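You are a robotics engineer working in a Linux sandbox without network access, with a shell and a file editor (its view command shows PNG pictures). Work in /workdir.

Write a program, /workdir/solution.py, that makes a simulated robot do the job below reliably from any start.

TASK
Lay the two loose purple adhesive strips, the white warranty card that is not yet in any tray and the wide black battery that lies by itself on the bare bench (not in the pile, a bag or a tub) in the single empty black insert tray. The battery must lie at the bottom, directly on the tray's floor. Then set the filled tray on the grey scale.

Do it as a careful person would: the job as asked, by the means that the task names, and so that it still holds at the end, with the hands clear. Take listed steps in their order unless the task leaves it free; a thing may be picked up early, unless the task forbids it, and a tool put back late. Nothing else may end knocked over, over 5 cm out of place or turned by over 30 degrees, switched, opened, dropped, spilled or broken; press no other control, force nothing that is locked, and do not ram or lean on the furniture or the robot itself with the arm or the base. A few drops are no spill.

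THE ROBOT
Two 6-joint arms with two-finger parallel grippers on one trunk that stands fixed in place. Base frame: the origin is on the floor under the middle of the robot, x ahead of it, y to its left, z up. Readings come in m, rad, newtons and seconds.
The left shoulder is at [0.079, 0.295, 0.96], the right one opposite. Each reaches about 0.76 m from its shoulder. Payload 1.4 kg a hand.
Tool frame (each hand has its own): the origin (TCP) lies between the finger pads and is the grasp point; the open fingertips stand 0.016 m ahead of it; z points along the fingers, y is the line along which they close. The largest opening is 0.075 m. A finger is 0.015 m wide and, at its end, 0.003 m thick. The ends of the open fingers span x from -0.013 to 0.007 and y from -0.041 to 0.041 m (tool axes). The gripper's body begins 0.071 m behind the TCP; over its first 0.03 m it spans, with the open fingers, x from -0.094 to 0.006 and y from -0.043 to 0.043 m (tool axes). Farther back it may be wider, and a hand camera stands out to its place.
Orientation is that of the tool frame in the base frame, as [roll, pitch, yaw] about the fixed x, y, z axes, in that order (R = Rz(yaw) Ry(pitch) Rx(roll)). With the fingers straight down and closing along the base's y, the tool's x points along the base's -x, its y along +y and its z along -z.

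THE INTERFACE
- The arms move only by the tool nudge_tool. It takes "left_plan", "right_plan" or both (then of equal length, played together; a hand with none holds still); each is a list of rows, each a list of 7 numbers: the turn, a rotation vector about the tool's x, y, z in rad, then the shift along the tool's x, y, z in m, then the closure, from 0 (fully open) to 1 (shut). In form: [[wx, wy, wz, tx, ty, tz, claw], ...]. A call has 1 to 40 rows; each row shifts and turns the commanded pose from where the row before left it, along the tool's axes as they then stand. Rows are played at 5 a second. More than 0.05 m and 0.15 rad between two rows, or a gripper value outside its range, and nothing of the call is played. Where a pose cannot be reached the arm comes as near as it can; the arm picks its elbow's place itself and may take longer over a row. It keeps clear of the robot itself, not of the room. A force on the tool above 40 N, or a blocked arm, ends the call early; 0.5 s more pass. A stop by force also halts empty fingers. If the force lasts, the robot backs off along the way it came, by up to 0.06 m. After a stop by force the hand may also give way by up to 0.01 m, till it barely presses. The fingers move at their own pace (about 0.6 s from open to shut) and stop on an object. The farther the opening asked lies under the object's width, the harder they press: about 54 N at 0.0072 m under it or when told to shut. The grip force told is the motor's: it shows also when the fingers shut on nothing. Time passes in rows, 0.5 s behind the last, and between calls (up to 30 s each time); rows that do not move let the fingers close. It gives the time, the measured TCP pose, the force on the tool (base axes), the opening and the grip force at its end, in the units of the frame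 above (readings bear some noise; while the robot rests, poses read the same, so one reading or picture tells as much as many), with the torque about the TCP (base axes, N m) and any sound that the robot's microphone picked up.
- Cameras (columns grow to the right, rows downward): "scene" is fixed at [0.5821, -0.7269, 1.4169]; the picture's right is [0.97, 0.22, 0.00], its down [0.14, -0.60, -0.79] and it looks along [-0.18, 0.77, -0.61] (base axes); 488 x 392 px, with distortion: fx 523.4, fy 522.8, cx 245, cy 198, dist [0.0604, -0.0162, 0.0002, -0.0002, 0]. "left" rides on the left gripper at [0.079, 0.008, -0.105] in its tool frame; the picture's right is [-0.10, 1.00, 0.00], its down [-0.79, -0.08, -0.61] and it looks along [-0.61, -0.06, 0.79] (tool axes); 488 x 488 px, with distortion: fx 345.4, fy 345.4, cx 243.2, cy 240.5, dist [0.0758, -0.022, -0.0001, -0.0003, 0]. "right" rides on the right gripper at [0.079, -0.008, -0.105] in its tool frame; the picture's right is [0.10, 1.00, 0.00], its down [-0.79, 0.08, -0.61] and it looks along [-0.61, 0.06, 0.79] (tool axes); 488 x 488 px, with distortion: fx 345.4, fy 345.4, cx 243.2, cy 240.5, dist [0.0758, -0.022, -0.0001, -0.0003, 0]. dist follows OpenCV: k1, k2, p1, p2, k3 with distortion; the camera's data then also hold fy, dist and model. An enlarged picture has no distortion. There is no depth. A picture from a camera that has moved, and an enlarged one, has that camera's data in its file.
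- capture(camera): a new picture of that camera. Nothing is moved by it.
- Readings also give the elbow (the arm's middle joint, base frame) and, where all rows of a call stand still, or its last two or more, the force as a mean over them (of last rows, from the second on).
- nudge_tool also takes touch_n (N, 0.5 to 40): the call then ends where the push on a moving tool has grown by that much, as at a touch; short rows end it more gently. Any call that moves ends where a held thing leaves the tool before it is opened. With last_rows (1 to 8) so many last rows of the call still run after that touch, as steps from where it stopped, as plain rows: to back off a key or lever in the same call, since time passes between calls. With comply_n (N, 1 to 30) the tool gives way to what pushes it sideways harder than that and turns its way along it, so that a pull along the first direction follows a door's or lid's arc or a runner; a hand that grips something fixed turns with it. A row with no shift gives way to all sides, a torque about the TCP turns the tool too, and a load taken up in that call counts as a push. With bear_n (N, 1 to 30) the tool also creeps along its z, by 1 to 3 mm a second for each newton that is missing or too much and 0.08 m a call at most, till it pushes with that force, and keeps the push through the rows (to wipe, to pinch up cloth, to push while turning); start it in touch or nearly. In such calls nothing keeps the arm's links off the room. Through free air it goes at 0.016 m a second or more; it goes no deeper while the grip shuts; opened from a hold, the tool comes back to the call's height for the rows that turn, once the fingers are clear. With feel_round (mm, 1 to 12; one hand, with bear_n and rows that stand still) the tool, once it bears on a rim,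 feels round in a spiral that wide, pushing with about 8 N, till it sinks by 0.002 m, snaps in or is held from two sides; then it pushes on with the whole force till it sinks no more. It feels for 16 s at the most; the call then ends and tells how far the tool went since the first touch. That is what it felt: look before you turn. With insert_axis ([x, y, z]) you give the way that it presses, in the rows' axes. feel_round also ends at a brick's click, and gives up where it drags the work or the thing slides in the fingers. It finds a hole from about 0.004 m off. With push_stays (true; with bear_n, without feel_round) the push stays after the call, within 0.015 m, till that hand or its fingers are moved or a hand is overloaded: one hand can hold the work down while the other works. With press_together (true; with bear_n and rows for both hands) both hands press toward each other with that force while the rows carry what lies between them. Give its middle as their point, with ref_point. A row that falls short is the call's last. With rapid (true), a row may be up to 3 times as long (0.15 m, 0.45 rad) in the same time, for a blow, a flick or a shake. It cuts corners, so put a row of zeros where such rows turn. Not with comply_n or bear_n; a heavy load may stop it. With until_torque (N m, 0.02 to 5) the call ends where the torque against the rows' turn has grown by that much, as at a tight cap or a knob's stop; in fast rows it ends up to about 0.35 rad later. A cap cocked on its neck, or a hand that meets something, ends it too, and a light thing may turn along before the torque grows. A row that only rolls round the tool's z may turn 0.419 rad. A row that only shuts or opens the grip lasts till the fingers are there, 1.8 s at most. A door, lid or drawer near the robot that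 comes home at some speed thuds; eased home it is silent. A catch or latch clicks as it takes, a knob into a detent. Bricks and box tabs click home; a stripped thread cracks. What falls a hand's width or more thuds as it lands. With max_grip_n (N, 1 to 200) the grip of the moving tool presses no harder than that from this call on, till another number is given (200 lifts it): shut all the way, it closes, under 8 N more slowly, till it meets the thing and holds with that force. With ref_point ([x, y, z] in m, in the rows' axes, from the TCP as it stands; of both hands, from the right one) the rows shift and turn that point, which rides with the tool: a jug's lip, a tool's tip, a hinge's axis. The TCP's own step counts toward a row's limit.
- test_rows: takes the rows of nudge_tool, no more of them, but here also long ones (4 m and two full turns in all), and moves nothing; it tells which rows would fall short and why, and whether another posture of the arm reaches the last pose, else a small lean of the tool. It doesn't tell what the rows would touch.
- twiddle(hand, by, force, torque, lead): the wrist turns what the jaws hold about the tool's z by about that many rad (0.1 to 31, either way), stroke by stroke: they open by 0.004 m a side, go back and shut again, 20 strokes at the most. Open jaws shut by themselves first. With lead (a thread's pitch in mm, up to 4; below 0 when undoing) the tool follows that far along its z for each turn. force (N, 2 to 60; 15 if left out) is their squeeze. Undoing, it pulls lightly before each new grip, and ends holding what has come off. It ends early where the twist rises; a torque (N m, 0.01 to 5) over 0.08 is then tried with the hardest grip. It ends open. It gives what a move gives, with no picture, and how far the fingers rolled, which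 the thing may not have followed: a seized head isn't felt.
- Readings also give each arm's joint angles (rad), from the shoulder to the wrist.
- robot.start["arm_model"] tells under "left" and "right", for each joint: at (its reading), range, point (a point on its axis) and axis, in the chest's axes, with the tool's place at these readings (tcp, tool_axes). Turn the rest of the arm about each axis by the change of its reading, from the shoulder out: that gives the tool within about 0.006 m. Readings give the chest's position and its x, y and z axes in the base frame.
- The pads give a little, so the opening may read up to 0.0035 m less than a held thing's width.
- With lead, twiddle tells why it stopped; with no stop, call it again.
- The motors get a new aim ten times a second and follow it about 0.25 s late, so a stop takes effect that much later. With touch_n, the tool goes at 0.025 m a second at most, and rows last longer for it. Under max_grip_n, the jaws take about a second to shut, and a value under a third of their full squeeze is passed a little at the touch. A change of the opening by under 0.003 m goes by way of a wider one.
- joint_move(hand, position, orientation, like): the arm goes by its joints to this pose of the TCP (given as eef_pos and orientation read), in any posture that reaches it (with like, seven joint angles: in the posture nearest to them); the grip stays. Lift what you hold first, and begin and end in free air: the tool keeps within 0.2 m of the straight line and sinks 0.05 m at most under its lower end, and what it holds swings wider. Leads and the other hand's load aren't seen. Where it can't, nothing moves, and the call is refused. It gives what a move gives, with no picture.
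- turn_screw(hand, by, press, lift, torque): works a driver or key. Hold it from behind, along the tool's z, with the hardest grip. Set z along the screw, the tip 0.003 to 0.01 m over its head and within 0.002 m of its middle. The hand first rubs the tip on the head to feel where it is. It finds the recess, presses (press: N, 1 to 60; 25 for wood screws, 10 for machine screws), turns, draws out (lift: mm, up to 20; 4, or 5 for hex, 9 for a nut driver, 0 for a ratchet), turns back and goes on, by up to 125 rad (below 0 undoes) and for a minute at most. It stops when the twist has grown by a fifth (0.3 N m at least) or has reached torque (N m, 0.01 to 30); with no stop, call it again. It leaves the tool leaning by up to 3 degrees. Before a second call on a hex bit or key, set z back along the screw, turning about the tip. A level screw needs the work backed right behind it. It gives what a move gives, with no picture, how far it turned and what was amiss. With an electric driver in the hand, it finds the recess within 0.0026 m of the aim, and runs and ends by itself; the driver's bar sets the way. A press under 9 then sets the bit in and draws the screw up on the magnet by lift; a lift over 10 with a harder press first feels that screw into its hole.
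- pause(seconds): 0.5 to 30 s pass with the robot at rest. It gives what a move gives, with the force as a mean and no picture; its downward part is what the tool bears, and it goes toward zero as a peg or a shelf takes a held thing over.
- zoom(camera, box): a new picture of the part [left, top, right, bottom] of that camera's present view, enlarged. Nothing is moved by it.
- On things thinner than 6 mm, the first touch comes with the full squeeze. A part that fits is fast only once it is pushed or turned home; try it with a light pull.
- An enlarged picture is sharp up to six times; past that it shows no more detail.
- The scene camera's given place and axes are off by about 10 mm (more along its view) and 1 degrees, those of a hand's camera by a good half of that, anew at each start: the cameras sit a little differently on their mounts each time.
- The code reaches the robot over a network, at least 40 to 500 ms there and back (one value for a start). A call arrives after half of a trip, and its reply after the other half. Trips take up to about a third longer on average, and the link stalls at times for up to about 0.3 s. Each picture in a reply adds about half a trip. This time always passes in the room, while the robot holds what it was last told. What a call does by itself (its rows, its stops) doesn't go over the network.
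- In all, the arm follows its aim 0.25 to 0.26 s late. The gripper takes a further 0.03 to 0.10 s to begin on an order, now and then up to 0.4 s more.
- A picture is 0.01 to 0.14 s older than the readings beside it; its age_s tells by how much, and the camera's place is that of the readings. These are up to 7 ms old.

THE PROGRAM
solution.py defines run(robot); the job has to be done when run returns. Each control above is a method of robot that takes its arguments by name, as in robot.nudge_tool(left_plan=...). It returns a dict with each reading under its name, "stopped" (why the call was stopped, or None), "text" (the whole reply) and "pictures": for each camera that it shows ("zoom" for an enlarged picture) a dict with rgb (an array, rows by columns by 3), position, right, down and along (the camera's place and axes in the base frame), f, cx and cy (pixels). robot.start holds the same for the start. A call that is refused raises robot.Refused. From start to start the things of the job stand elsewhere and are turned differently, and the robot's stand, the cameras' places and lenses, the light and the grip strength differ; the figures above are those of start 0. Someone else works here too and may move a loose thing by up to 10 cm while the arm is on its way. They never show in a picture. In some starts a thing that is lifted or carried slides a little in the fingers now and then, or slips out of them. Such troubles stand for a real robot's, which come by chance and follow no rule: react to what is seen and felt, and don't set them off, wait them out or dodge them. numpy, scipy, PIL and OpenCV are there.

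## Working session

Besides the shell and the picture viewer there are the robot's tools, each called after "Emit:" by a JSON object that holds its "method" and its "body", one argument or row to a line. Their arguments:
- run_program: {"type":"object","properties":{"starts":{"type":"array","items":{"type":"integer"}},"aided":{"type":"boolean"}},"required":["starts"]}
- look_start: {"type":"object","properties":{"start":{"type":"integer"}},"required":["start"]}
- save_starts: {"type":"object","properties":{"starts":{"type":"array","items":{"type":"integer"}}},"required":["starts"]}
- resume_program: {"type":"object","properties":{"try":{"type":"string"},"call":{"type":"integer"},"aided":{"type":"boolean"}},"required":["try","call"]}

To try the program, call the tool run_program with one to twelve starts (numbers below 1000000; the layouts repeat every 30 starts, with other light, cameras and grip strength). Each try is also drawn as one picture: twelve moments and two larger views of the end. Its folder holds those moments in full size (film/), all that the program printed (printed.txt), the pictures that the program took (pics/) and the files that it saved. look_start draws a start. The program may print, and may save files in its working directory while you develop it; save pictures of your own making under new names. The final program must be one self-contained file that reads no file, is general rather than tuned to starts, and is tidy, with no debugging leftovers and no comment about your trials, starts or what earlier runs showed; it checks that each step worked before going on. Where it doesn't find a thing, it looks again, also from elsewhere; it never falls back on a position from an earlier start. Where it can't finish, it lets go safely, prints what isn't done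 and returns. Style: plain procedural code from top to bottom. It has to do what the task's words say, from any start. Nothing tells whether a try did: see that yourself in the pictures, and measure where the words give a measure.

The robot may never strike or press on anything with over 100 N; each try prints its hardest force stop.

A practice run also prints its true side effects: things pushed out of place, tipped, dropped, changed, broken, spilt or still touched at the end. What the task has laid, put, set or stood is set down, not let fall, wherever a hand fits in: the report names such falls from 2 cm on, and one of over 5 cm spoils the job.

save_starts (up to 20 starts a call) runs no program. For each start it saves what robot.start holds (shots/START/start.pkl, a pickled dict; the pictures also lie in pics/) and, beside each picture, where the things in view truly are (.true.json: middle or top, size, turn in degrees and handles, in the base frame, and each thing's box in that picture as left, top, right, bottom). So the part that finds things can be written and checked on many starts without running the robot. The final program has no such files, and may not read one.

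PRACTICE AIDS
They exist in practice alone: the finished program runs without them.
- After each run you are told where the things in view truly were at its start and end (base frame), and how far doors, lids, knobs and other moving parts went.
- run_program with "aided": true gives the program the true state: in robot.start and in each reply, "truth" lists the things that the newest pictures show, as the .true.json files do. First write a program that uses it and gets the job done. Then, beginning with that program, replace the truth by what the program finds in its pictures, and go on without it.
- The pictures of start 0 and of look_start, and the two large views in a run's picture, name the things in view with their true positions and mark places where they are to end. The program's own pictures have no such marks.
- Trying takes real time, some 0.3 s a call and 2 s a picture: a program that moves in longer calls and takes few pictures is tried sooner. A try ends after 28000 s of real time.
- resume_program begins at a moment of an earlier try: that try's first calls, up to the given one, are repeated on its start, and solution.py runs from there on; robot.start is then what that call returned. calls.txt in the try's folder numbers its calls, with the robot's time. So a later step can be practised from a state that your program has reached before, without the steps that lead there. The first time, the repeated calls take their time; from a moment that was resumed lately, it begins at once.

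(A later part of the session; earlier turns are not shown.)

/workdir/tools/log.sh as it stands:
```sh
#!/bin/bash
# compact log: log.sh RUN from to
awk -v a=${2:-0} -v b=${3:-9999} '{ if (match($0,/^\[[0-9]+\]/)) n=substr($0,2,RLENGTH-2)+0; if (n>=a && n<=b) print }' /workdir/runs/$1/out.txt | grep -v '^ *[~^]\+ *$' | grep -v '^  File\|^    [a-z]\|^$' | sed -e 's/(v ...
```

Emit:
{"method": "run_program", "body": {
  "starts": [0,1,2,3,4,5,6,7],
  "aided": true
}}

```text
start 0: the program ran to its end; ended at 279 s after 135 calls; force stops 0; side effects: none; picture: runs/073_start0/film.png
truly, at the start (base frame, m): wide battery middle [0.481, -0.057, 0.762], turned -45.0 degrees; insert top [0.359, 0.079, 0.762], turned -45.0 degrees; adhesive strip middle [0.534, 0.11, 0.76], its own corners [[0.503, 0.104, 0.76], [0.522, 0.08, 0.76], [0.565, 0.116, 0.76], [0.546, 0.139, 0.76]], 100% lying open; adhesive strip middle [0.569, 0.081, 0.76], its own corners [[0.54, 0.07, 0.76], [0.562, 0.05, 0.76], [0.599, 0.093, 0.76], [0.576, 0.112, 0.76]], 100% lying open; warranty card middle [0.488, 0.163, 0.76], its own corners [[0.44, 0.156, 0.76], [0.489, 0.114, 0.76], [0.536, 0.17, 0.76], [0.487, 0.211, 0.76]], 100% lying open; insert tray middle [0.361, 0.078, 0.767], turned -45.0 degrees; check scale middle [0.574, -0.218, 0.769], turned -52.0 degrees; phone battery middle [0.566, 0.37, 0.821], turned -173.0 degrees; phone battery middle [0.568, 0.37, 0.816], turned -170.0 degrees; phone battery middle [0.567, 0.366, 0.807], turned -165.0 degrees; phone battery middle [0.569, 0.369, 0.812], turned -169.0 degrees; phone battery middle [0.571, 0.367, 0.803], turned -164.0 degrees; phone battery middle [0.571, 0.367, 0.798], turned -163.0 degrees; phone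 battery middle [0.571, 0.363, 0.794], turned -156.0 degrees; phone battery middle [0.571, 0.361, 0.789], turned -157.0 degrees; phone battery middle [0.571, 0.359, 0.785], turned -157.0 degrees
truly, at the end (base frame, m): wide battery middle [0.361, 0.076, 0.764], turned -44.0 degrees; insert top [0.358, 0.08, 0.762], turned -45.0 degrees; adhesive strip middle [0.534, 0.11, 0.76], its own corners [[0.503, 0.104, 0.76], [0.522, 0.08, 0.76], [0.565, 0.116, 0.76], [0.546, 0.139, 0.76]], 100% lying open; adhesive strip middle [0.569, 0.081, 0.76], its own corners [[0.54, 0.07, 0.76], [0.562, 0.05, 0.76], [0.599, 0.093, 0.76], [0.576, 0.112, 0.76]], 100% lying open; warranty card middle [0.36, 0.079, 0.766], its own corners [[0.312, 0.076, 0.766], [0.357, 0.031, 0.766], [0.408, 0.082, 0.766], [0.363, 0.128, 0.766]], 100% lying open; insert tray middle [0.36, 0.079, 0.767], turned -45.0 degrees; check scale middle [0.574, -0.218, 0.769], turned -52.0 degrees; front filled anti-static bag middle [0.237, 0.634, 0.764]; short battery middle [0.567, 0.421, 0.821], turned -81.0 degrees; phone battery middle [0.566, 0.37, 0.821], turned -173.0 degrees; phone battery middle [0.573, 0.403, 0.825], turned -89.0 degrees; short battery middle [0.564, 0.419, 0.807], turned -75.0 degrees; phone battery middle [0.568, 0.37, 0.816], turned -170.0 degrees; phone battery middle [0.569, 0.369, 0.812], turned -169.0 degrees; phone battery middle [0.567, 0.366, 0.807], turned -165.0 degrees; phone battery middle [0.571, 0.367, 0.803], turned -164.0 degrees
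truly, parts that move: check scale tare button slides from 0 (shut) to 2 (open) mm: -0 at the start, -0 to -0 on the way, -0 at the end

start 1: the program ran to its end; ended at 195 s after 110 calls; force stops 0; side effects: none; picture: runs/073_start1/film.png
truly, at the start (base frame, m): wide battery middle [0.481, -0.057, 0.762], turned -45.0 degrees; insert top [0.359, 0.079, 0.762], turned -45.0 degrees; adhesive strip middle [0.534, 0.11, 0.76], its own corners [[0.503, 0.104, 0.76], [0.522, 0.08, 0.76], [0.565, 0.116, 0.76], [0.546, 0.139, 0.76]], 100% lying open; adhesive strip middle [0.569, 0.081, 0.76], its own corners [[0.54, 0.07, 0.76], [0.562, 0.05, 0.76], [0.599, 0.093, 0.76], [0.576, 0.112, 0.76]], 100% lying open; warranty card middle [0.488, 0.163, 0.76], its own corners [[0.44, 0.156, 0.76], [0.489, 0.114, 0.76], [0.536, 0.17, 0.76], [0.487, 0.211, 0.76]], 100% lying open; insert tray middle [0.361, 0.078, 0.767], turned -45.0 degrees; check scale middle [0.552, -0.223, 0.769], turned 38.0 degrees; phone battery middle [0.566, 0.37, 0.821], turned -173.0 degrees; phone battery middle [0.568, 0.37, 0.816], turned -170.0 degrees; phone battery middle [0.567, 0.366, 0.807], turned -165.0 degrees; phone battery middle [0.569, 0.369, 0.812], turned -169.0 degrees; phone battery middle [0.571, 0.367, 0.803], turned -164.0 degrees; phone battery middle [0.571, 0.363, 0.794], turned -156.0 degrees; phone battery middle [0.571, 0.367, 0.798], turned -163.0 degrees; phone battery middle [0.571, 0.361, 0.789], turned -157.0 degrees; phone battery middle [0.571, 0.359, 0.785], turned -157.0 degrees
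truly, at the end (base frame, m): wide battery middle [0.364, 0.074, 0.764], turned -33.0 degrees; insert top [0.364, 0.077, 0.762], turned -46.0 degrees; adhesive strip middle [0.534, 0.11, 0.76], its own corners [[0.503, 0.104, 0.76], [0.522, 0.08, 0.76], [0.565, 0.116, 0.76], [0.546, 0.139, 0.76]], 100% lying open; adhesive strip middle [0.569, 0.081, 0.76], its own corners [[0.54, 0.07, 0.76], [0.562, 0.05, 0.76], [0.599, 0.093, 0.76], [0.576, 0.112, 0.76]], 100% lying open; warranty card middle [0.366, 0.08, 0.767], its own corners [[0.413, 0.078, 0.772], [0.373, 0.127, 0.767], [0.318, 0.081, 0.766], [0.359, 0.032, 0.766]], 100% lying open; insert tray middle [0.366, 0.076, 0.767], turned -46.0 degrees; check scale middle [0.552, -0.223, 0.769], turned 38.0 degrees; front filled anti-static bag middle [0.237, 0.634, 0.764]; phone battery middle [0.566, 0.37, 0.821], turned -173.0 degrees; phone battery middle [0.573, 0.403, 0.825], turned -89.0 degrees; phone battery middle [0.568, 0.37, 0.816], turned -170.0 degrees; phone battery middle [0.569, 0.369, 0.812], turned -169.0 degrees; phone battery middle [0.567, 0.366, 0.807], turned -165.0 degrees; insert tray middle [0.448, 0.651, 0.807], turned -49.0 degrees; phone battery middle [0.571, 0.367, 0.803], turned -164.0 degrees; phone battery middle [0.571, 0.367, 0.798], turned -163.0 degrees
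truly, parts that move: check scale tare button slides from 0 (shut) to 2 (open) mm: -0 at the start, -0 to -0 on the way, -0 at the end

start 2: the program ran to its end; ended at 249 s after 143 calls; force stops 0; side effects: none; picture: runs/073_start2/film.png
truly, at the start (base frame, m): wide battery middle [0.445, -0.021, 0.762], turned -45.0 degrees; insert top [0.324, 0.115, 0.762], turned -45.0 degrees; adhesive strip middle [0.498, 0.145, 0.76], its own corners [[0.467, 0.139, 0.76], [0.486, 0.116, 0.76], [0.53, 0.151, 0.76], [0.511, 0.174, 0.76]], 100% lying open; adhesive strip middle [0.534, 0.117, 0.76], its own corners [[0.504, 0.106, 0.76], [0.527, 0.086, 0.76], [0.564, 0.128, 0.76], [0.541, 0.148, 0.76]], 100% lying open; warranty card middle [0.452, 0.198, 0.76], its own corners [[0.405, 0.191, 0.76], [0.454, 0.15, 0.76], [0.5, 0.205, 0.76], [0.451, 0.246, 0.76]], 100% lying open; insert tray middle [0.325, 0.113, 0.767], turned -45.0 degrees; check scale middle [0.583, -0.254, 0.769], turned -61.0 degrees; check scale tare button middle [0.554, -0.33, 0.779], slid to -0.0 (shut 0.0, open 0.002); phone battery middle [0.531, 0.405, 0.821], turned -173.0 degrees; phone battery middle [0.533, 0.406, 0.816], turned -170.0 degrees; phone battery middle [0.532, 0.401, 0.807], turned -165.0 degrees; phone battery middle [0.533, 0.405, 0.812], turned -169.0 degrees; phone battery middle [0.536, 0.403, 0.803], turned -164.0 degrees; phone battery middle [0.535, 0.398, 0.794], turned -156.0 degrees; phone battery middle [0.536, 0.403, 0.798], turned -163.0 degrees; phone battery middle [0.536, 0.397, 0.789], turned -157.0 degrees
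truly, at the end (base frame, m): wide battery middle [0.326, 0.112, 0.764], turned -45.0 degrees; insert top [0.323, 0.114, 0.762], turned -45.0 degrees; adhesive strip middle [0.498, 0.145, 0.76], its own corners [[0.467, 0.139, 0.76], [0.486, 0.116, 0.76], [0.53, 0.151, 0.76], [0.511, 0.174, 0.76]], 100% lying open; adhesive strip middle [0.534, 0.117, 0.76], its own corners [[0.504, 0.106, 0.76], [0.527, 0.086, 0.76], [0.564, 0.128, 0.76], [0.541, 0.148, 0.76]], 100% lying open; warranty card middle [0.326, 0.112, 0.766], its own corners [[0.278, 0.116, 0.766], [0.317, 0.065, 0.766], [0.374, 0.108, 0.766], [0.335, 0.159, 0.766]], 100% lying open; insert tray middle [0.324, 0.113, 0.767], turned -45.0 degrees; check scale middle [0.583, -0.254, 0.769], turned -61.0 degrees; phone battery middle [0.531, 0.405, 0.821], turned -173.0 degrees; phone battery middle [0.533, 0.406, 0.816], turned -170.0 degrees; phone battery middle [0.537, 0.439, 0.825], turned -89.0 degrees; phone battery middle [0.533, 0.405, 0.812], turned -169.0 degrees; phone battery middle [0.532, 0.401, 0.807], turned -165.0 degrees; phone battery middle [0.536, 0.403, 0.803], turned -164.0 degrees; phone battery middle [0.536, 0.403, 0.798], turned -163.0 degrees; phone battery middle [0.535, 0.398, 0.794], turned -156.0 degrees; phone battery middle [0.536, 0.397, 0.789], turned -157.0 degrees
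truly, parts that move: check scale tare button slides from 0 (shut) to 2 (open) mm: -0 at the start, -0 to -0 on the way, -0 at the end

start 3: the program ran to its end; ended at 277 s after 145 calls; force stops 0; side effects: none; picture: runs/073_start3/film.png
truly, at the start (base frame, m): wide battery middle [0.516, -0.092, 0.762], turned -45.0 degrees; insert top [0.395, 0.044, 0.762], turned -45.0 degrees; adhesive strip middle [0.569, 0.074, 0.76], its own corners [[0.538, 0.068, 0.76], [0.557, 0.045, 0.76], [0.6, 0.08, 0.76], [0.582, 0.104, 0.76]], 100% lying open; adhesive strip middle [0.605, 0.046, 0.76], its own corners [[0.575, 0.035, 0.76], [0.598, 0.015, 0.76], [0.634, 0.057, 0.76], [0.612, 0.077, 0.76]], 100% lying open; warranty card middle [0.523, 0.127, 0.76], its own corners [[0.476, 0.12, 0.76], [0.525, 0.079, 0.76], [0.571, 0.134, 0.76], [0.522, 0.175, 0.76]], 100% lying open; insert tray middle [0.396, 0.042, 0.767], turned -45.0 degrees; check scale middle [0.599, -0.251, 0.769], turned -43.0 degrees; check scale tare button middle [0.594, -0.332, 0.779], slid to -0.0 (shut 0.0, open 0.002); phone battery middle [0.68, -0.008, 0.765], turned 45.0 degrees; returns tub middle [0.697, -0.025, 0.785], turned -45.0 degrees; phone battery middle [0.601, 0.334, 0.821], turned -173.0 degrees; phone battery middle [0.604, 0.335, 0.816], turned -170.0 degrees; phone battery middle [0.603, 0.33, 0.807], turned -165.0 degrees; phone battery middle [0.604, 0.334, 0.812], turned -169.0 degrees; phone battery middle [0.713, -0.041, 0.765], turned 46.0 degrees; phone battery middle [0.606, 0.332, 0.803], turned -164.0 degrees
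truly, at the end (base frame, m): wide battery middle [0.407, 0.036, 0.764], turned -43.0 degrees; insert top [0.394, 0.044, 0.762], turned -45.0 degrees; adhesive strip middle [0.569, 0.074, 0.76], its own corners [[0.538, 0.068, 0.76], [0.557, 0.045, 0.76], [0.6, 0.08, 0.76], [0.582, 0.104, 0.76]], 100% lying open; adhesive strip middle [0.605, 0.046, 0.76], its own corners [[0.575, 0.035, 0.76], [0.598, 0.015, 0.76], [0.634, 0.057, 0.76], [0.612, 0.077, 0.76]], 100% lying open; warranty card middle [0.39, 0.047, 0.768], its own corners [[0.39, 0.095, 0.768], [0.343, 0.051, 0.766], [0.391, -0.001, 0.772], [0.437, 0.043, 0.774]], 100% lying open; insert tray middle [0.395, 0.042, 0.767], turned -45.0 degrees; check scale middle [0.599, -0.251, 0.769], turned -43.0 degrees; front filled anti-static bag middle [0.272, 0.599, 0.764]; insert tray middle [0.483, 0.616, 0.807], turned -49.0 degrees; insert tray middle [0.484, 0.614, 0.794], turned -50.0 degrees; insert tray middle [0.482, 0.612, 0.78], turned -49.0 degrees; short battery middle [0.603, 0.385, 0.821], turned -81.0 degrees; insert tray middle [0.483, 0.61, 0.767], turned -50.0 degrees; phone battery middle [0.608, 0.368, 0.825], turned -89.0 degrees; phone battery middle [0.601, 0.334, 0.821], turned -173.0 degrees; phone battery middle [0.604, 0.335, 0.816], turned -170.0 degrees
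truly, parts that move: check scale tare button slides from 0 (shut) to 2 (open) mm: -0 at the start, -0 to -0 on the way, -0 at the end

start 4: the program ran to its end; ended at 211 s after 128 calls; force stops 0; side effects: none; picture: runs/073_start4/film.png
truly, at the start (base frame, m): wide battery middle [0.516, -0.021, 0.762], turned -45.0 degrees; insert top [0.395, 0.115, 0.762], turned -45.0 degrees; adhesive strip middle [0.569, 0.145, 0.76], its own corners [[0.538, 0.139, 0.76], [0.557, 0.116, 0.76], [0.6, 0.151, 0.76], [0.581, 0.174, 0.76]], 100% lying open; adhesive strip middle [0.605, 0.117, 0.76], its own corners [[0.575, 0.106, 0.76], [0.597, 0.086, 0.76], [0.634, 0.128, 0.76], [0.612, 0.148, 0.76]], 100% lying open; warranty card middle [0.523, 0.198, 0.76], its own corners [[0.476, 0.191, 0.76], [0.525, 0.15, 0.76], [0.571, 0.205, 0.76], [0.522, 0.246, 0.76]], 100% lying open; insert tray middle [0.396, 0.113, 0.767], turned -45.0 degrees; check scale middle [0.593, -0.206, 0.769], turned 138.0 degrees; phone battery middle [0.601, 0.405, 0.821], turned -173.0 degrees; phone battery middle [0.603, 0.406, 0.816], turned -170.0 degrees; phone battery middle [0.603, 0.401, 0.807], turned -165.0 degrees; phone battery middle [0.604, 0.405, 0.812], turned -169.0 degrees; phone battery middle [0.606, 0.403, 0.803], turned -164.0 degrees; phone battery middle [0.606, 0.398, 0.794], turned -156.0 degrees; phone battery middle [0.606, 0.403, 0.798], turned -163.0 degrees; phone battery middle [0.606, 0.397, 0.789], turned -157.0 degrees; phone battery middle [0.607, 0.395, 0.785], turned -157.0 degrees
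truly, at the end (base frame, m): wide battery middle [0.392, 0.12, 0.764], turned -45.0 degrees; insert top [0.393, 0.117, 0.762], turned -45.0 degrees; adhesive strip middle [0.569, 0.145, 0.76], its own corners [[0.538, 0.139, 0.76], [0.557, 0.116, 0.76], [0.6, 0.151, 0.76], [0.581, 0.174, 0.76]], 100% lying open; adhesive strip middle [0.605, 0.117, 0.76], its own corners [[0.575, 0.106, 0.76], [0.597, 0.086, 0.76], [0.634, 0.128, 0.76], [0.612, 0.148, 0.76]], 100% lying open; warranty card middle [0.393, 0.117, 0.767], its own corners [[0.392, 0.165, 0.766], [0.345, 0.122, 0.766], [0.394, 0.069, 0.766], [0.441, 0.112, 0.766]], 100% lying open; insert tray middle [0.395, 0.115, 0.767], turned -45.0 degrees; check scale middle [0.593, -0.206, 0.769], turned 138.0 degrees; front filled anti-static bag middle [0.272, 0.67, 0.764]; phone battery middle [0.601, 0.405, 0.821], turned -173.0 degrees; phone battery middle [0.603, 0.406, 0.816], turned -170.0 degrees; phone battery middle [0.608, 0.439, 0.825], turned -89.0 degrees; phone battery middle [0.604, 0.405, 0.812], turned -169.0 degrees; phone battery middle [0.603, 0.401, 0.807], turned -165.0 degrees; phone battery middle [0.606, 0.403, 0.803], turned -164.0 degrees; phone battery middle [0.606, 0.403, 0.798], turned -163.0 degrees; phone battery middle [0.606, 0.398, 0.794], turned -156.0 degrees
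truly, parts that move: check scale tare button slides from 0 (shut) to 2 (open) mm: -0 at the start, -0 to -0 on the way, -0 at the end

start 5: the program ran to its end; ended at 248 s after 147 calls; force stops 0; side effects: none; picture: runs/073_start5/film.png
truly, at the start (base frame, m): wide battery middle [0.481, -0.057, 0.762], turned -45.0 degrees; insert top [0.359, 0.079, 0.762], turned -45.0 degrees; adhesive strip middle [0.534, 0.11, 0.76], its own corners [[0.503, 0.104, 0.76], [0.522, 0.08, 0.76], [0.565, 0.116, 0.76], [0.546, 0.139, 0.76]], 100% lying open; adhesive strip middle [0.569, 0.081, 0.76], its own corners [[0.54, 0.07, 0.76], [0.562, 0.05, 0.76], [0.599, 0.093, 0.76], [0.576, 0.112, 0.76]], 100% lying open; warranty card middle [0.488, 0.163, 0.76], its own corners [[0.44, 0.156, 0.76], [0.489, 0.114, 0.76], [0.536, 0.17, 0.76], [0.487, 0.211, 0.76]], 100% lying open; insert tray middle [0.361, 0.078, 0.767], turned -45.0 degrees; check scale middle [0.616, -0.255, 0.769], turned 90.0 degrees; short battery middle [0.564, 0.416, 0.794], turned -67.0 degrees; short battery middle [0.561, 0.422, 0.767], turned -57.0 degrees; short battery middle [0.571, 0.417, 0.771], turned -60.0 degrees; short battery middle [0.559, 0.424, 0.762], turned -56.0 degrees; phone battery middle [0.645, 0.027, 0.765], turned 45.0 degrees; returns tub middle [0.661, 0.011, 0.785], turned -45.0 degrees; phone battery middle [0.677, -0.006, 0.765], turned 46.0 degrees
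truly, at the end (base frame, m): wide battery middle [0.362, 0.083, 0.764], turned -35.0 degrees; insert top [0.36, 0.08, 0.762], turned -45.0 degrees; adhesive strip middle [0.534, 0.11, 0.76], its own corners [[0.503, 0.104, 0.76], [0.522, 0.08, 0.76], [0.565, 0.116, 0.76], [0.546, 0.139, 0.76]], 100% lying open; adhesive strip middle [0.569, 0.081, 0.76], its own corners [[0.54, 0.07, 0.76], [0.562, 0.05, 0.76], [0.599, 0.093, 0.76], [0.576, 0.112, 0.76]], 100% lying open; warranty card middle [0.363, 0.081, 0.766], its own corners [[0.411, 0.085, 0.766], [0.364, 0.129, 0.766], [0.315, 0.076, 0.766], [0.362, 0.033, 0.766]], 100% lying open; insert tray middle [0.361, 0.078, 0.767], turned -45.0 degrees; check scale middle [0.616, -0.255, 0.769], turned 90.0 degrees; black blister tray middle [0.712, 0.451, 0.953], turned -74.0 degrees; black blister tray middle [0.714, 0.452, 0.98], turned -74.0 degrees; black blister tray middle [0.716, 0.453, 0.962], turned -74.0 degrees; black blister tray middle [0.715, 0.452, 0.944], turned -74.0 degrees; black blister tray middle [0.717, 0.451, 0.998], turned -73.0 degrees; black blister tray middle [0.718, 0.453, 0.971], turned -74.0 degrees; black blister tray middle [0.713, 0.449, 0.908], turned -74.0 degrees; black blister tray middle [0.716, 0.45, 0.926], turned -74.0 degrees
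truly, parts that move: check scale tare button slides from 0 (shut) to 2 (open) mm: -0 at the start, -0 to -0 on the way, -0 at the end

start 6: the program ran to its end; ended at 231 s after 114 calls; force stops 0; side effects: none; picture: runs/073_start6/film.png
truly, at the start (base frame, m): wide battery middle [0.445, -0.021, 0.762], turned -45.0 degrees; insert top [0.324, 0.115, 0.762], turned -45.0 degrees; adhesive strip middle [0.498, 0.145, 0.76], its own corners [[0.467, 0.139, 0.76], [0.486, 0.116, 0.76], [0.53, 0.151, 0.76], [0.511, 0.174, 0.76]], 100% lying open; adhesive strip middle [0.534, 0.117, 0.76], its own corners [[0.504, 0.106, 0.76], [0.527, 0.086, 0.76], [0.564, 0.128, 0.76], [0.541, 0.148, 0.76]], 100% lying open; warranty card middle [0.452, 0.198, 0.76], its own corners [[0.405, 0.191, 0.76], [0.454, 0.15, 0.76], [0.5, 0.205, 0.76], [0.451, 0.246, 0.76]], 100% lying open; insert tray middle [0.325, 0.113, 0.767], turned -45.0 degrees; check scale middle [0.542, -0.191, 0.769], turned 23.0 degrees; phone battery middle [0.531, 0.405, 0.821], turned -173.0 degrees; phone battery middle [0.532, 0.401, 0.807], turned -165.0 degrees; phone battery middle [0.533, 0.406, 0.816], turned -170.0 degrees; phone battery middle [0.533, 0.405, 0.812], turned -169.0 degrees; phone battery middle [0.536, 0.403, 0.803], turned -164.0 degrees; phone battery middle [0.535, 0.398, 0.794], turned -156.0 degrees; phone battery middle [0.536, 0.397, 0.789], turned -157.0 degrees; phone battery middle [0.536, 0.403, 0.798], turned -163.0 degrees; phone battery middle [0.536, 0.395, 0.785], turned -157.0 degrees
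truly, at the end (base frame, m): wide battery middle [0.324, 0.116, 0.764], turned -46.0 degrees; insert top [0.324, 0.116, 0.762], turned -45.0 degrees; adhesive strip middle [0.498, 0.145, 0.76], its own corners [[0.467, 0.139, 0.76], [0.486, 0.116, 0.76], [0.53, 0.151, 0.76], [0.511, 0.174, 0.76]], 100% lying open; adhesive strip middle [0.534, 0.117, 0.76], its own corners [[0.504, 0.106, 0.76], [0.527, 0.086, 0.76], [0.564, 0.128, 0.76], [0.541, 0.148, 0.76]], 100% lying open; warranty card middle [0.321, 0.119, 0.766], its own corners [[0.314, 0.166, 0.766], [0.273, 0.117, 0.766], [0.329, 0.071, 0.766], [0.369, 0.121, 0.766]], 100% lying open; insert tray middle [0.325, 0.114, 0.767], turned -45.0 degrees; check scale middle [0.542, -0.191, 0.769], turned 23.0 degrees; check scale tare button middle [0.614, -0.229, 0.779], slid to -0.0 (shut 0.0, open 0.002)
truly, parts that move: check scale tare button slides from 0 (shut) to 2 (open) mm: -0 at the start, -0 to -0 on the way, -0 at the end

start 7: the program ran to its end; ended at 258 s after 140 calls; force stops 0; side effects: none; picture: runs/073_start7/film.png
truly, at the start (base frame, m): wide battery middle [0.445, -0.021, 0.762], turned -45.0 degrees; insert top [0.324, 0.115, 0.762], turned -45.0 degrees; adhesive strip middle [0.499, 0.145, 0.76], its own corners [[0.467, 0.139, 0.76], [0.486, 0.116, 0.76], [0.53, 0.151, 0.76], [0.511, 0.174, 0.76]], 100% lying open; adhesive strip middle [0.534, 0.117, 0.76], its own corners [[0.504, 0.105, 0.76], [0.527, 0.086, 0.76], [0.564, 0.128, 0.76], [0.541, 0.148, 0.76]], 100% lying open; warranty card middle [0.453, 0.198, 0.76], its own corners [[0.405, 0.191, 0.76], [0.454, 0.15, 0.76], [0.5, 0.205, 0.76], [0.451, 0.246, 0.76]], 100% lying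 open; insert tray middle [0.325, 0.113, 0.767], turned -45.0 degrees; check scale middle [0.569, -0.184, 0.769], turned 101.0 degrees; phone battery middle [0.531, 0.405, 0.821], turned -173.0 degrees; phone battery middle [0.533, 0.406, 0.816], turned -170.0 degrees; phone battery middle [0.532, 0.401, 0.807], turned -165.0 degrees; phone battery middle [0.533, 0.405, 0.812], turned -169.0 degrees; phone battery middle [0.536, 0.403, 0.803], turned -164.0 degrees; phone battery middle [0.535, 0.398, 0.794], turned -156.0 degrees; phone battery middle [0.536, 0.402, 0.798], turned -163.0 degrees; phone battery middle [0.536, 0.396, 0.789], turned -157.0 degrees; phone battery middle [0.536, 0.394, 0.785], turned -157.0 degrees
truly, at the end (base frame, m): wide battery middle [0.338, 0.112, 0.764], turned -45.0 degrees; insert top [0.323, 0.114, 0.762], turned -45.0 degrees; adhesive strip middle [0.534, 0.117, 0.76], its own corners [[0.504, 0.105, 0.76], [0.527, 0.086, 0.76], [0.564, 0.128, 0.76], [0.541, 0.148, 0.76]], 100% lying open; warranty card middle [0.324, 0.112, 0.768], its own corners [[0.276, 0.107, 0.767], [0.323, 0.064, 0.766], [0.371, 0.117, 0.772], [0.323, 0.158, 0.776]], 100% lying open; insert tray middle [0.325, 0.112, 0.767], turned -45.0 degrees; check scale middle [0.569, -0.184, 0.769], turned 101.0 degrees; phone battery middle [0.537, 0.438, 0.825], turned -89.0 degrees; front filled anti-static bag middle [0.202, 0.67, 0.764]; insert tray middle [0.413, 0.686, 0.807], turned -49.0 degrees; insert tray middle [0.413, 0.684, 0.794], turned -50.0 degrees; black blister tray middle [0.677, 0.487, 0.953], turned -74.0 degrees; black blister tray middle [0.679, 0.487, 0.98], turned -74.0 degrees; black blister tray middle [0.68, 0.489, 0.989],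 turned -73.0 degrees; black blister tray middle [0.681, 0.489, 0.962], turned -74.0 degrees; black blister tray middle [0.681, 0.487, 0.998], turned -73.0 degrees; black blister tray middle [0.68, 0.487, 0.944], turned -74.0 degrees
truly, parts that move: check scale tare button slides from 0 (shut) to 2 (open) mm: -0 at the start, -0 to -0 on the way, -0 at the end
```

```bash
cd /workdir; for i in 0 1 2 3 4 5 6 7; do echo == $i; tools/log.sh 073_start$i 0 999 150 | grep 'INJECT\|RESULT\|by_print\|> stroke\|PRINT\|STOPPED\|Error' | sed -e 's/(left <tray[^>]*>//; s/(\[[^]]*\] .150) = //; s/ m1.00 v1.0//; s/ stri\[[^]]*\]//g'; done
```

```text
== 0
[40] < by_print <battery .361,.069 y138 s0.75 m0.83 v1.0> [-.004,.003,.000]
[40] RESULT batt[.361,.074,.764] y-44 t0 card[.488,.163,0.76] tray[0.36,.078,.767] y-45 t0
[70] INJECT card -0.05 -0.03 0.6
[83] < by_print <card .294,.085 y352 s0.73> [.057,.037,.000]
[83] > stroke  [.319,.081,.760] [.067,-.012,.000] .012 True)
[97] < by_print <card .361,.067 y6 s0.71> [-.006,.005,.000]
[97] > stroke  [.361,.067,.760] [-.001,.008,.000] .012 True .710)
[119] < by_print <card .349,.075 y46 s0.77> [.009,.007,.000]
[119] > stroke  [.380,.077,.760] [.011,-.001,.000] .012 True)
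[134] < by_print <card .362,.075 y46 s0.63> [-.001,.000,.000]
[134] RESULT card [0.36,.079,.766] yaw45 z[766. 766. 766. 766.]
== 1
[32] INJECT battery 0.0 0.0 0.5
[41] < by_print <battery .362,.079 y164 s0.76 m0.84 v1.0> [-.001,.003,.000]
[41] > stroke  [.362,.079,.760] [.001,.003,.000] .012 True -.506)
[58] < by_print <battery .369,.080 y148 s0.75 m0.84 v1.0> [-.002,.001,.000]
[58] RESULT batt[.365,.075,.764] y-33 t0 card[.488,.163,0.76] tray[.366,.076,.767] y-45 t0
[78] INJECT card 0.0 0.0 -0.75
[92] < by_print <card .373,.098 y260 s0.73> [.008,-.014,.000]
[92] > stroke  [.373,.098,.760] [-.005,-.015,.000] .012 True -.615)
[109] < by_print <card .368,.087 y220 s0.72> [.004,-.002,.000]
[109] RESULT card [.366,0.08,.767] yaw-140 z[772. 767. 766. 766.]
== 2
[26] STOPPED stopped in row 1 (left hand): the held thing left the tool; the commanded pose is now the measured one
[35] < by_print <battery .306,.124 y132 s0.72 m0.99 v1.0> [.027,.003,.000]
[35] > stroke  [.332,.097,.760] [.020,-.018,.000] .012 True)
[55] < by_print <battery .330,.104 y132 s0.70 m0.99 v1.0> [-.005,-.001,.000]
[55] RESULT batt[.329,.113,.764] y-46 t0 card[.452,.198,0.76] tray[.325,.113,.767] y-45 t0
[92] INJECT card 0.03 0.02 0.7
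[110] < by_print <card .358,.108 y358 s0.58> [-.021,-.023,.000]
[110] > stroke  [.334,.108,.760] [-.031,.000,.000] .012 True)
[124] < by_print <card .325,.116 y6 s0.66> [.007,-.004,.000]
[124] > stroke  [.325,.116,.760] [.002,-.008,.000] .012 True .632)
[142] < by_print <card .327,.103 y34 s0.73> [-.004,-.000,.000]
[142] RESULT card [.326,.112,.766] yaw37 z[766. 766. 766. 766.]
== 3
[48] INJECT battery 0.02 .015 -0.35
[58] < by_print <battery .407,.027 y136 s0.70 m0.89 v1.0> [-.015,-.005,.000]
[58] RESULT batt[.409,.036,.764] y-44 t0 card[.523,.127,0.76] tray[.396,.042,.767] y-45 t0
[93] INJECT card -0.02 0.03 -0.6
[106] < by_print <card .393,.078 y290 s0.65> [.029,-.030,.000]
[106] > stroke  [.394,.050,.760] [-.001,-.042,.000] .012 True)
[122] < by_print <card .403,.032 y276 s0.65> [-.010,-.004,.000]
[122] > stroke  [.403,.032,.760] [-.009,.004,.000] .012 True .690)
[144] < by_print <card .387,.040 y312 s0.71> [.007,.001,.000]
[144] RESULT card [0.39,.047,.768] yaw-47 z[768. 766. 772. 774.]
== 4
[47] < by_print <battery .396,.104 y134 s0.71 m0.92 v1.0> [.001,.000,.000]
[47] RESULT batt[.393,.116,.764] y-44 t0 card[.523,.198,0.76] tray[.396,.113,.767] y-45 t0
[77] INJECT card 0.05 0.0 0.75
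[91] < by_print <card .427,.071 y356 s0.78> [-.045,.001,.000]
[91] > stroke  [.405,.093,.760] [-.030,.034,.000] .012 True)
[112] < by_print <card .390,.104 y354 s0.72> [.010,.006,.000]
[112] > stroke  [.390,.104,.760] [.011,-.003,.000] .012 True -.725)
[127] < by_print <card .398,.108 y310 s0.78> [.000,.000,.000]
[127] RESULT card [.393,.117,.767] yaw-47 z[766. 766. 766. 766.]
== 5
[35] INJECT battery -0.02 -0.01 0.7
[45] < by_print <battery .348,.072 y168 s0.63 m0.92 v1.0> [.007,.016,.000]
[45] > stroke  [.348,.072,.760] [.016,.005,.000] .012 True -.683)
[65] < by_print <battery .367,.075 y138 s0.68 m0.92 v1.0> [-.001,-.003,.000]
[65] RESULT batt[.361,.083,.764] y-35 t0 card[.488,.163,0.76] tray[.361,.078,.767] y-45 t0
[97] INJECT card -0.07 0.0 -0.7
[114] < by_print <card .323,.142 y266 s0.62> [.076,-.007,.000]
[114] > stroke  [.339,.115,.760] [.042,-.064,.000] .012 True)
[130] < by_print <card .372,.073 y242 s0.73> [-.008,-.002,.000]
[130] > stroke  [.372,.073,.760] [-.007,.005,.000] .012 True -.403)
[146] < by_print <card .366,.081 y220 s0.75> [.002,-.002,.000]
[146] RESULT card [.363,.081,.766] yaw-133 z[766. 766. 766. 766.]
== 6
[41] < by_print <battery .324,.114 y138 s0.80 m0.89 v1.0> [.000,.000,.000]
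[41] RESULT batt[.324,.114,.764] y-45 t0 card[.452,.198,0.76] tray[.325,.113,.767] y-45 t0
[63] INJECT card 0.0 -.035 0.45
[80] < by_print <card .290,.083 y346 s0.81> [.010,.045,.000]
[80] > stroke  [.318,.098,.760] [.038,.027,.000] .012 True)
[96] < by_print <card .324,.115 y338 s0.81> [.001,-.001,.000]
[96] > stroke  [.324,.115,.760] [.001,-.001,.000] .012 True -.351)
[113] < by_print <card .323,.116 y324 s0.80> [.006,-.000,.000]
[113] RESULT card [.321,.119,.766] yaw-39 z[766. 766. 766. 766.]
== 7
[31] INJECT battery 0.0 0.02 0.2
[40] < by_print <battery .340,.108 y130 s0.70 m0.99 v1.0> [-.011,-.011,.000]
[40] RESULT batt[0.34,.114,.764] y-47 t0 card[.453,.198,0.76] tray[.325,.113,.767] y-45 t0
[68] INJECT card 0.0 0.01 0.78
[82] < by_print <card .336,.125 y14 s0.62> [.003,-.017,.000]
[82] > stroke  [.336,.125,.760] [-.011,-.014,.000] .012 True .469)
[103] < by_print <card .325,.109 y18 s0.69> [-.000,-.001,.000]
[103] > stroke  [.325,.109,.760] [-.001,-.000,.000] .012 True .393)
[121] < by_print <card .322,.106 y28 s0.72> [-.001,.002,.000]
[121] > stroke  [.322,.106,.760] [.001,.002,.000] .012 True .221)
[139] < by_print <card .324,.106 y42 s0.71> [-.002,.001,.000]
[139] RESULT card [.324,.112,.768] yaw48 z[767. 766. 772. 776.]
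```

```bash
cd /workdir; cat src/[a-g]_*.py > solution.py; python -m py_compile solution.py; awk 'length>120{print FILENAME": "FNR": "length}' solution.py; cp -r src dev/src_v8; sed -n '/^def stroke_attitude/,/^def clear_rim/p;/^def count_inside/,/^def find_curled/p' solution.py; grep -c -i -E 'truth|pickle|DEV\b' solution.py
```

```text
def stroke_attitude(hand, spot, shift, twist=0.0):
    heading = bearing(hand, spot) - twist / 2
    tilt = slight([tilt for tilt in TILTS
                   if reachable(hand, spot, heading, tilt) and reachable(hand, spot + shift, heading + twist, tilt)])
    return None if tilt is None else attitude(heading, tilt)


def stroke(hand, guide, spot, shift, height, pressed, twist=0.0):
    """Draws the fingertips along from a spot on or by a thing that serves as their guide: at a
    height, or pressed on what lies there. They are shut, unless they are to twist that as well."""
    axes = stroke_attitude(hand, spot, shift, twist)
    if axes is None:
        raise Unfinished(f"the {guide['kind']} is out of reach")
    grip(hand, 0.036 if twist else 0)
    go(hand, at_height(spot, CARRY), axes, 0.005)
    spot = spot + (sight_again(hand, guide) or guide)["at"] - guide["at"]
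    go(hand, at_height(spot, height), axes, 0.002, 0.006)
    if pressed:
        touch_down(hand, 3)
    if twist:
        press_evenly(hand, 6, heading_of(hand, spot, axes))
        axes = turn(twist * UP) @ pose(hand)[1]
    go(hand, pose(hand)[0] + shift, axes, 0.003, 0.005)
    ease_off(hand)
    rise(hand, 0.05)
    grip(hand, WIDE)


def front(points, way, depth):
    """The middle of those points that lie foremost along a way."""
    ahead = points @ way / np.linalg.norm(way)
    return points[ahead > ahead.max() - depth].mean(0)


def centre_in_tray(hand, thing):
    """Slides a thing to the middle of the tray. One that lies near there is turned in line with the walls too."""
    tray = state["tray"]
    home = tray["at"] - thing["at"]
    twist = np.clip(wrapped(tray["yaw"] - thing["yaw"], np.pi / 2 if thing["kind"] == "card" else np.pi), -0.8, 0.8)
    if np.linalg.norm(home) < 0.02 and abs(twist) > 0.15:
        stroke(hand, tray, thing["at"], home, 0.012, True, twist)
    else:
        stroke(hand, tray, front(top_of(thing), home, 0.025), home, 0.012, True)


def clear_rim(hand, kind, points):
def count_inside(hand, thing):
    """Puts right what lies on the tray's rim or far off its middle. Gives how many things like this
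    one then show on its floor, and the battery if it leans on the tray from outside."""
    kind = thing["kind"]
    for attempt in range(6):
        view = find_tray(hand)
        tray = state["tray"]
        seen = None if kind == "strip" else by_print(view, thing, tray["at"], 0.15)
        points = top_of(seen) if seen else overhang(view, tray)
        if points is None or outside(tray, points).min() > 0.015:
            if kind == "strip" and attempt < 3 and tuck_in(hand, view):
                continue
            return strips_shown(view, tray) if kind == "strip" else 0, None
        if seen:
            on_floor = (np.abs(local(tray, points)[:, :2]) < (0.072, 0.0425)).all()
            if on_floor or kind == "card" and attempt > 2 and outside(tray, points).max() < 0.006:
                return 1, None
            if outside(tray, seen["at"]) < (0.018 if kind == "battery" else -RIM):
                centre_in_tray(hand, seen)
                continue
            if kind == "battery":
                return 0, seen
        clear_rim(hand, kind, points[outside(tray, points) > -RIM])
    raise Unfinished(f"the {kind} stays on the tray's rim")


def find_curled(hand, sheet):
0
```

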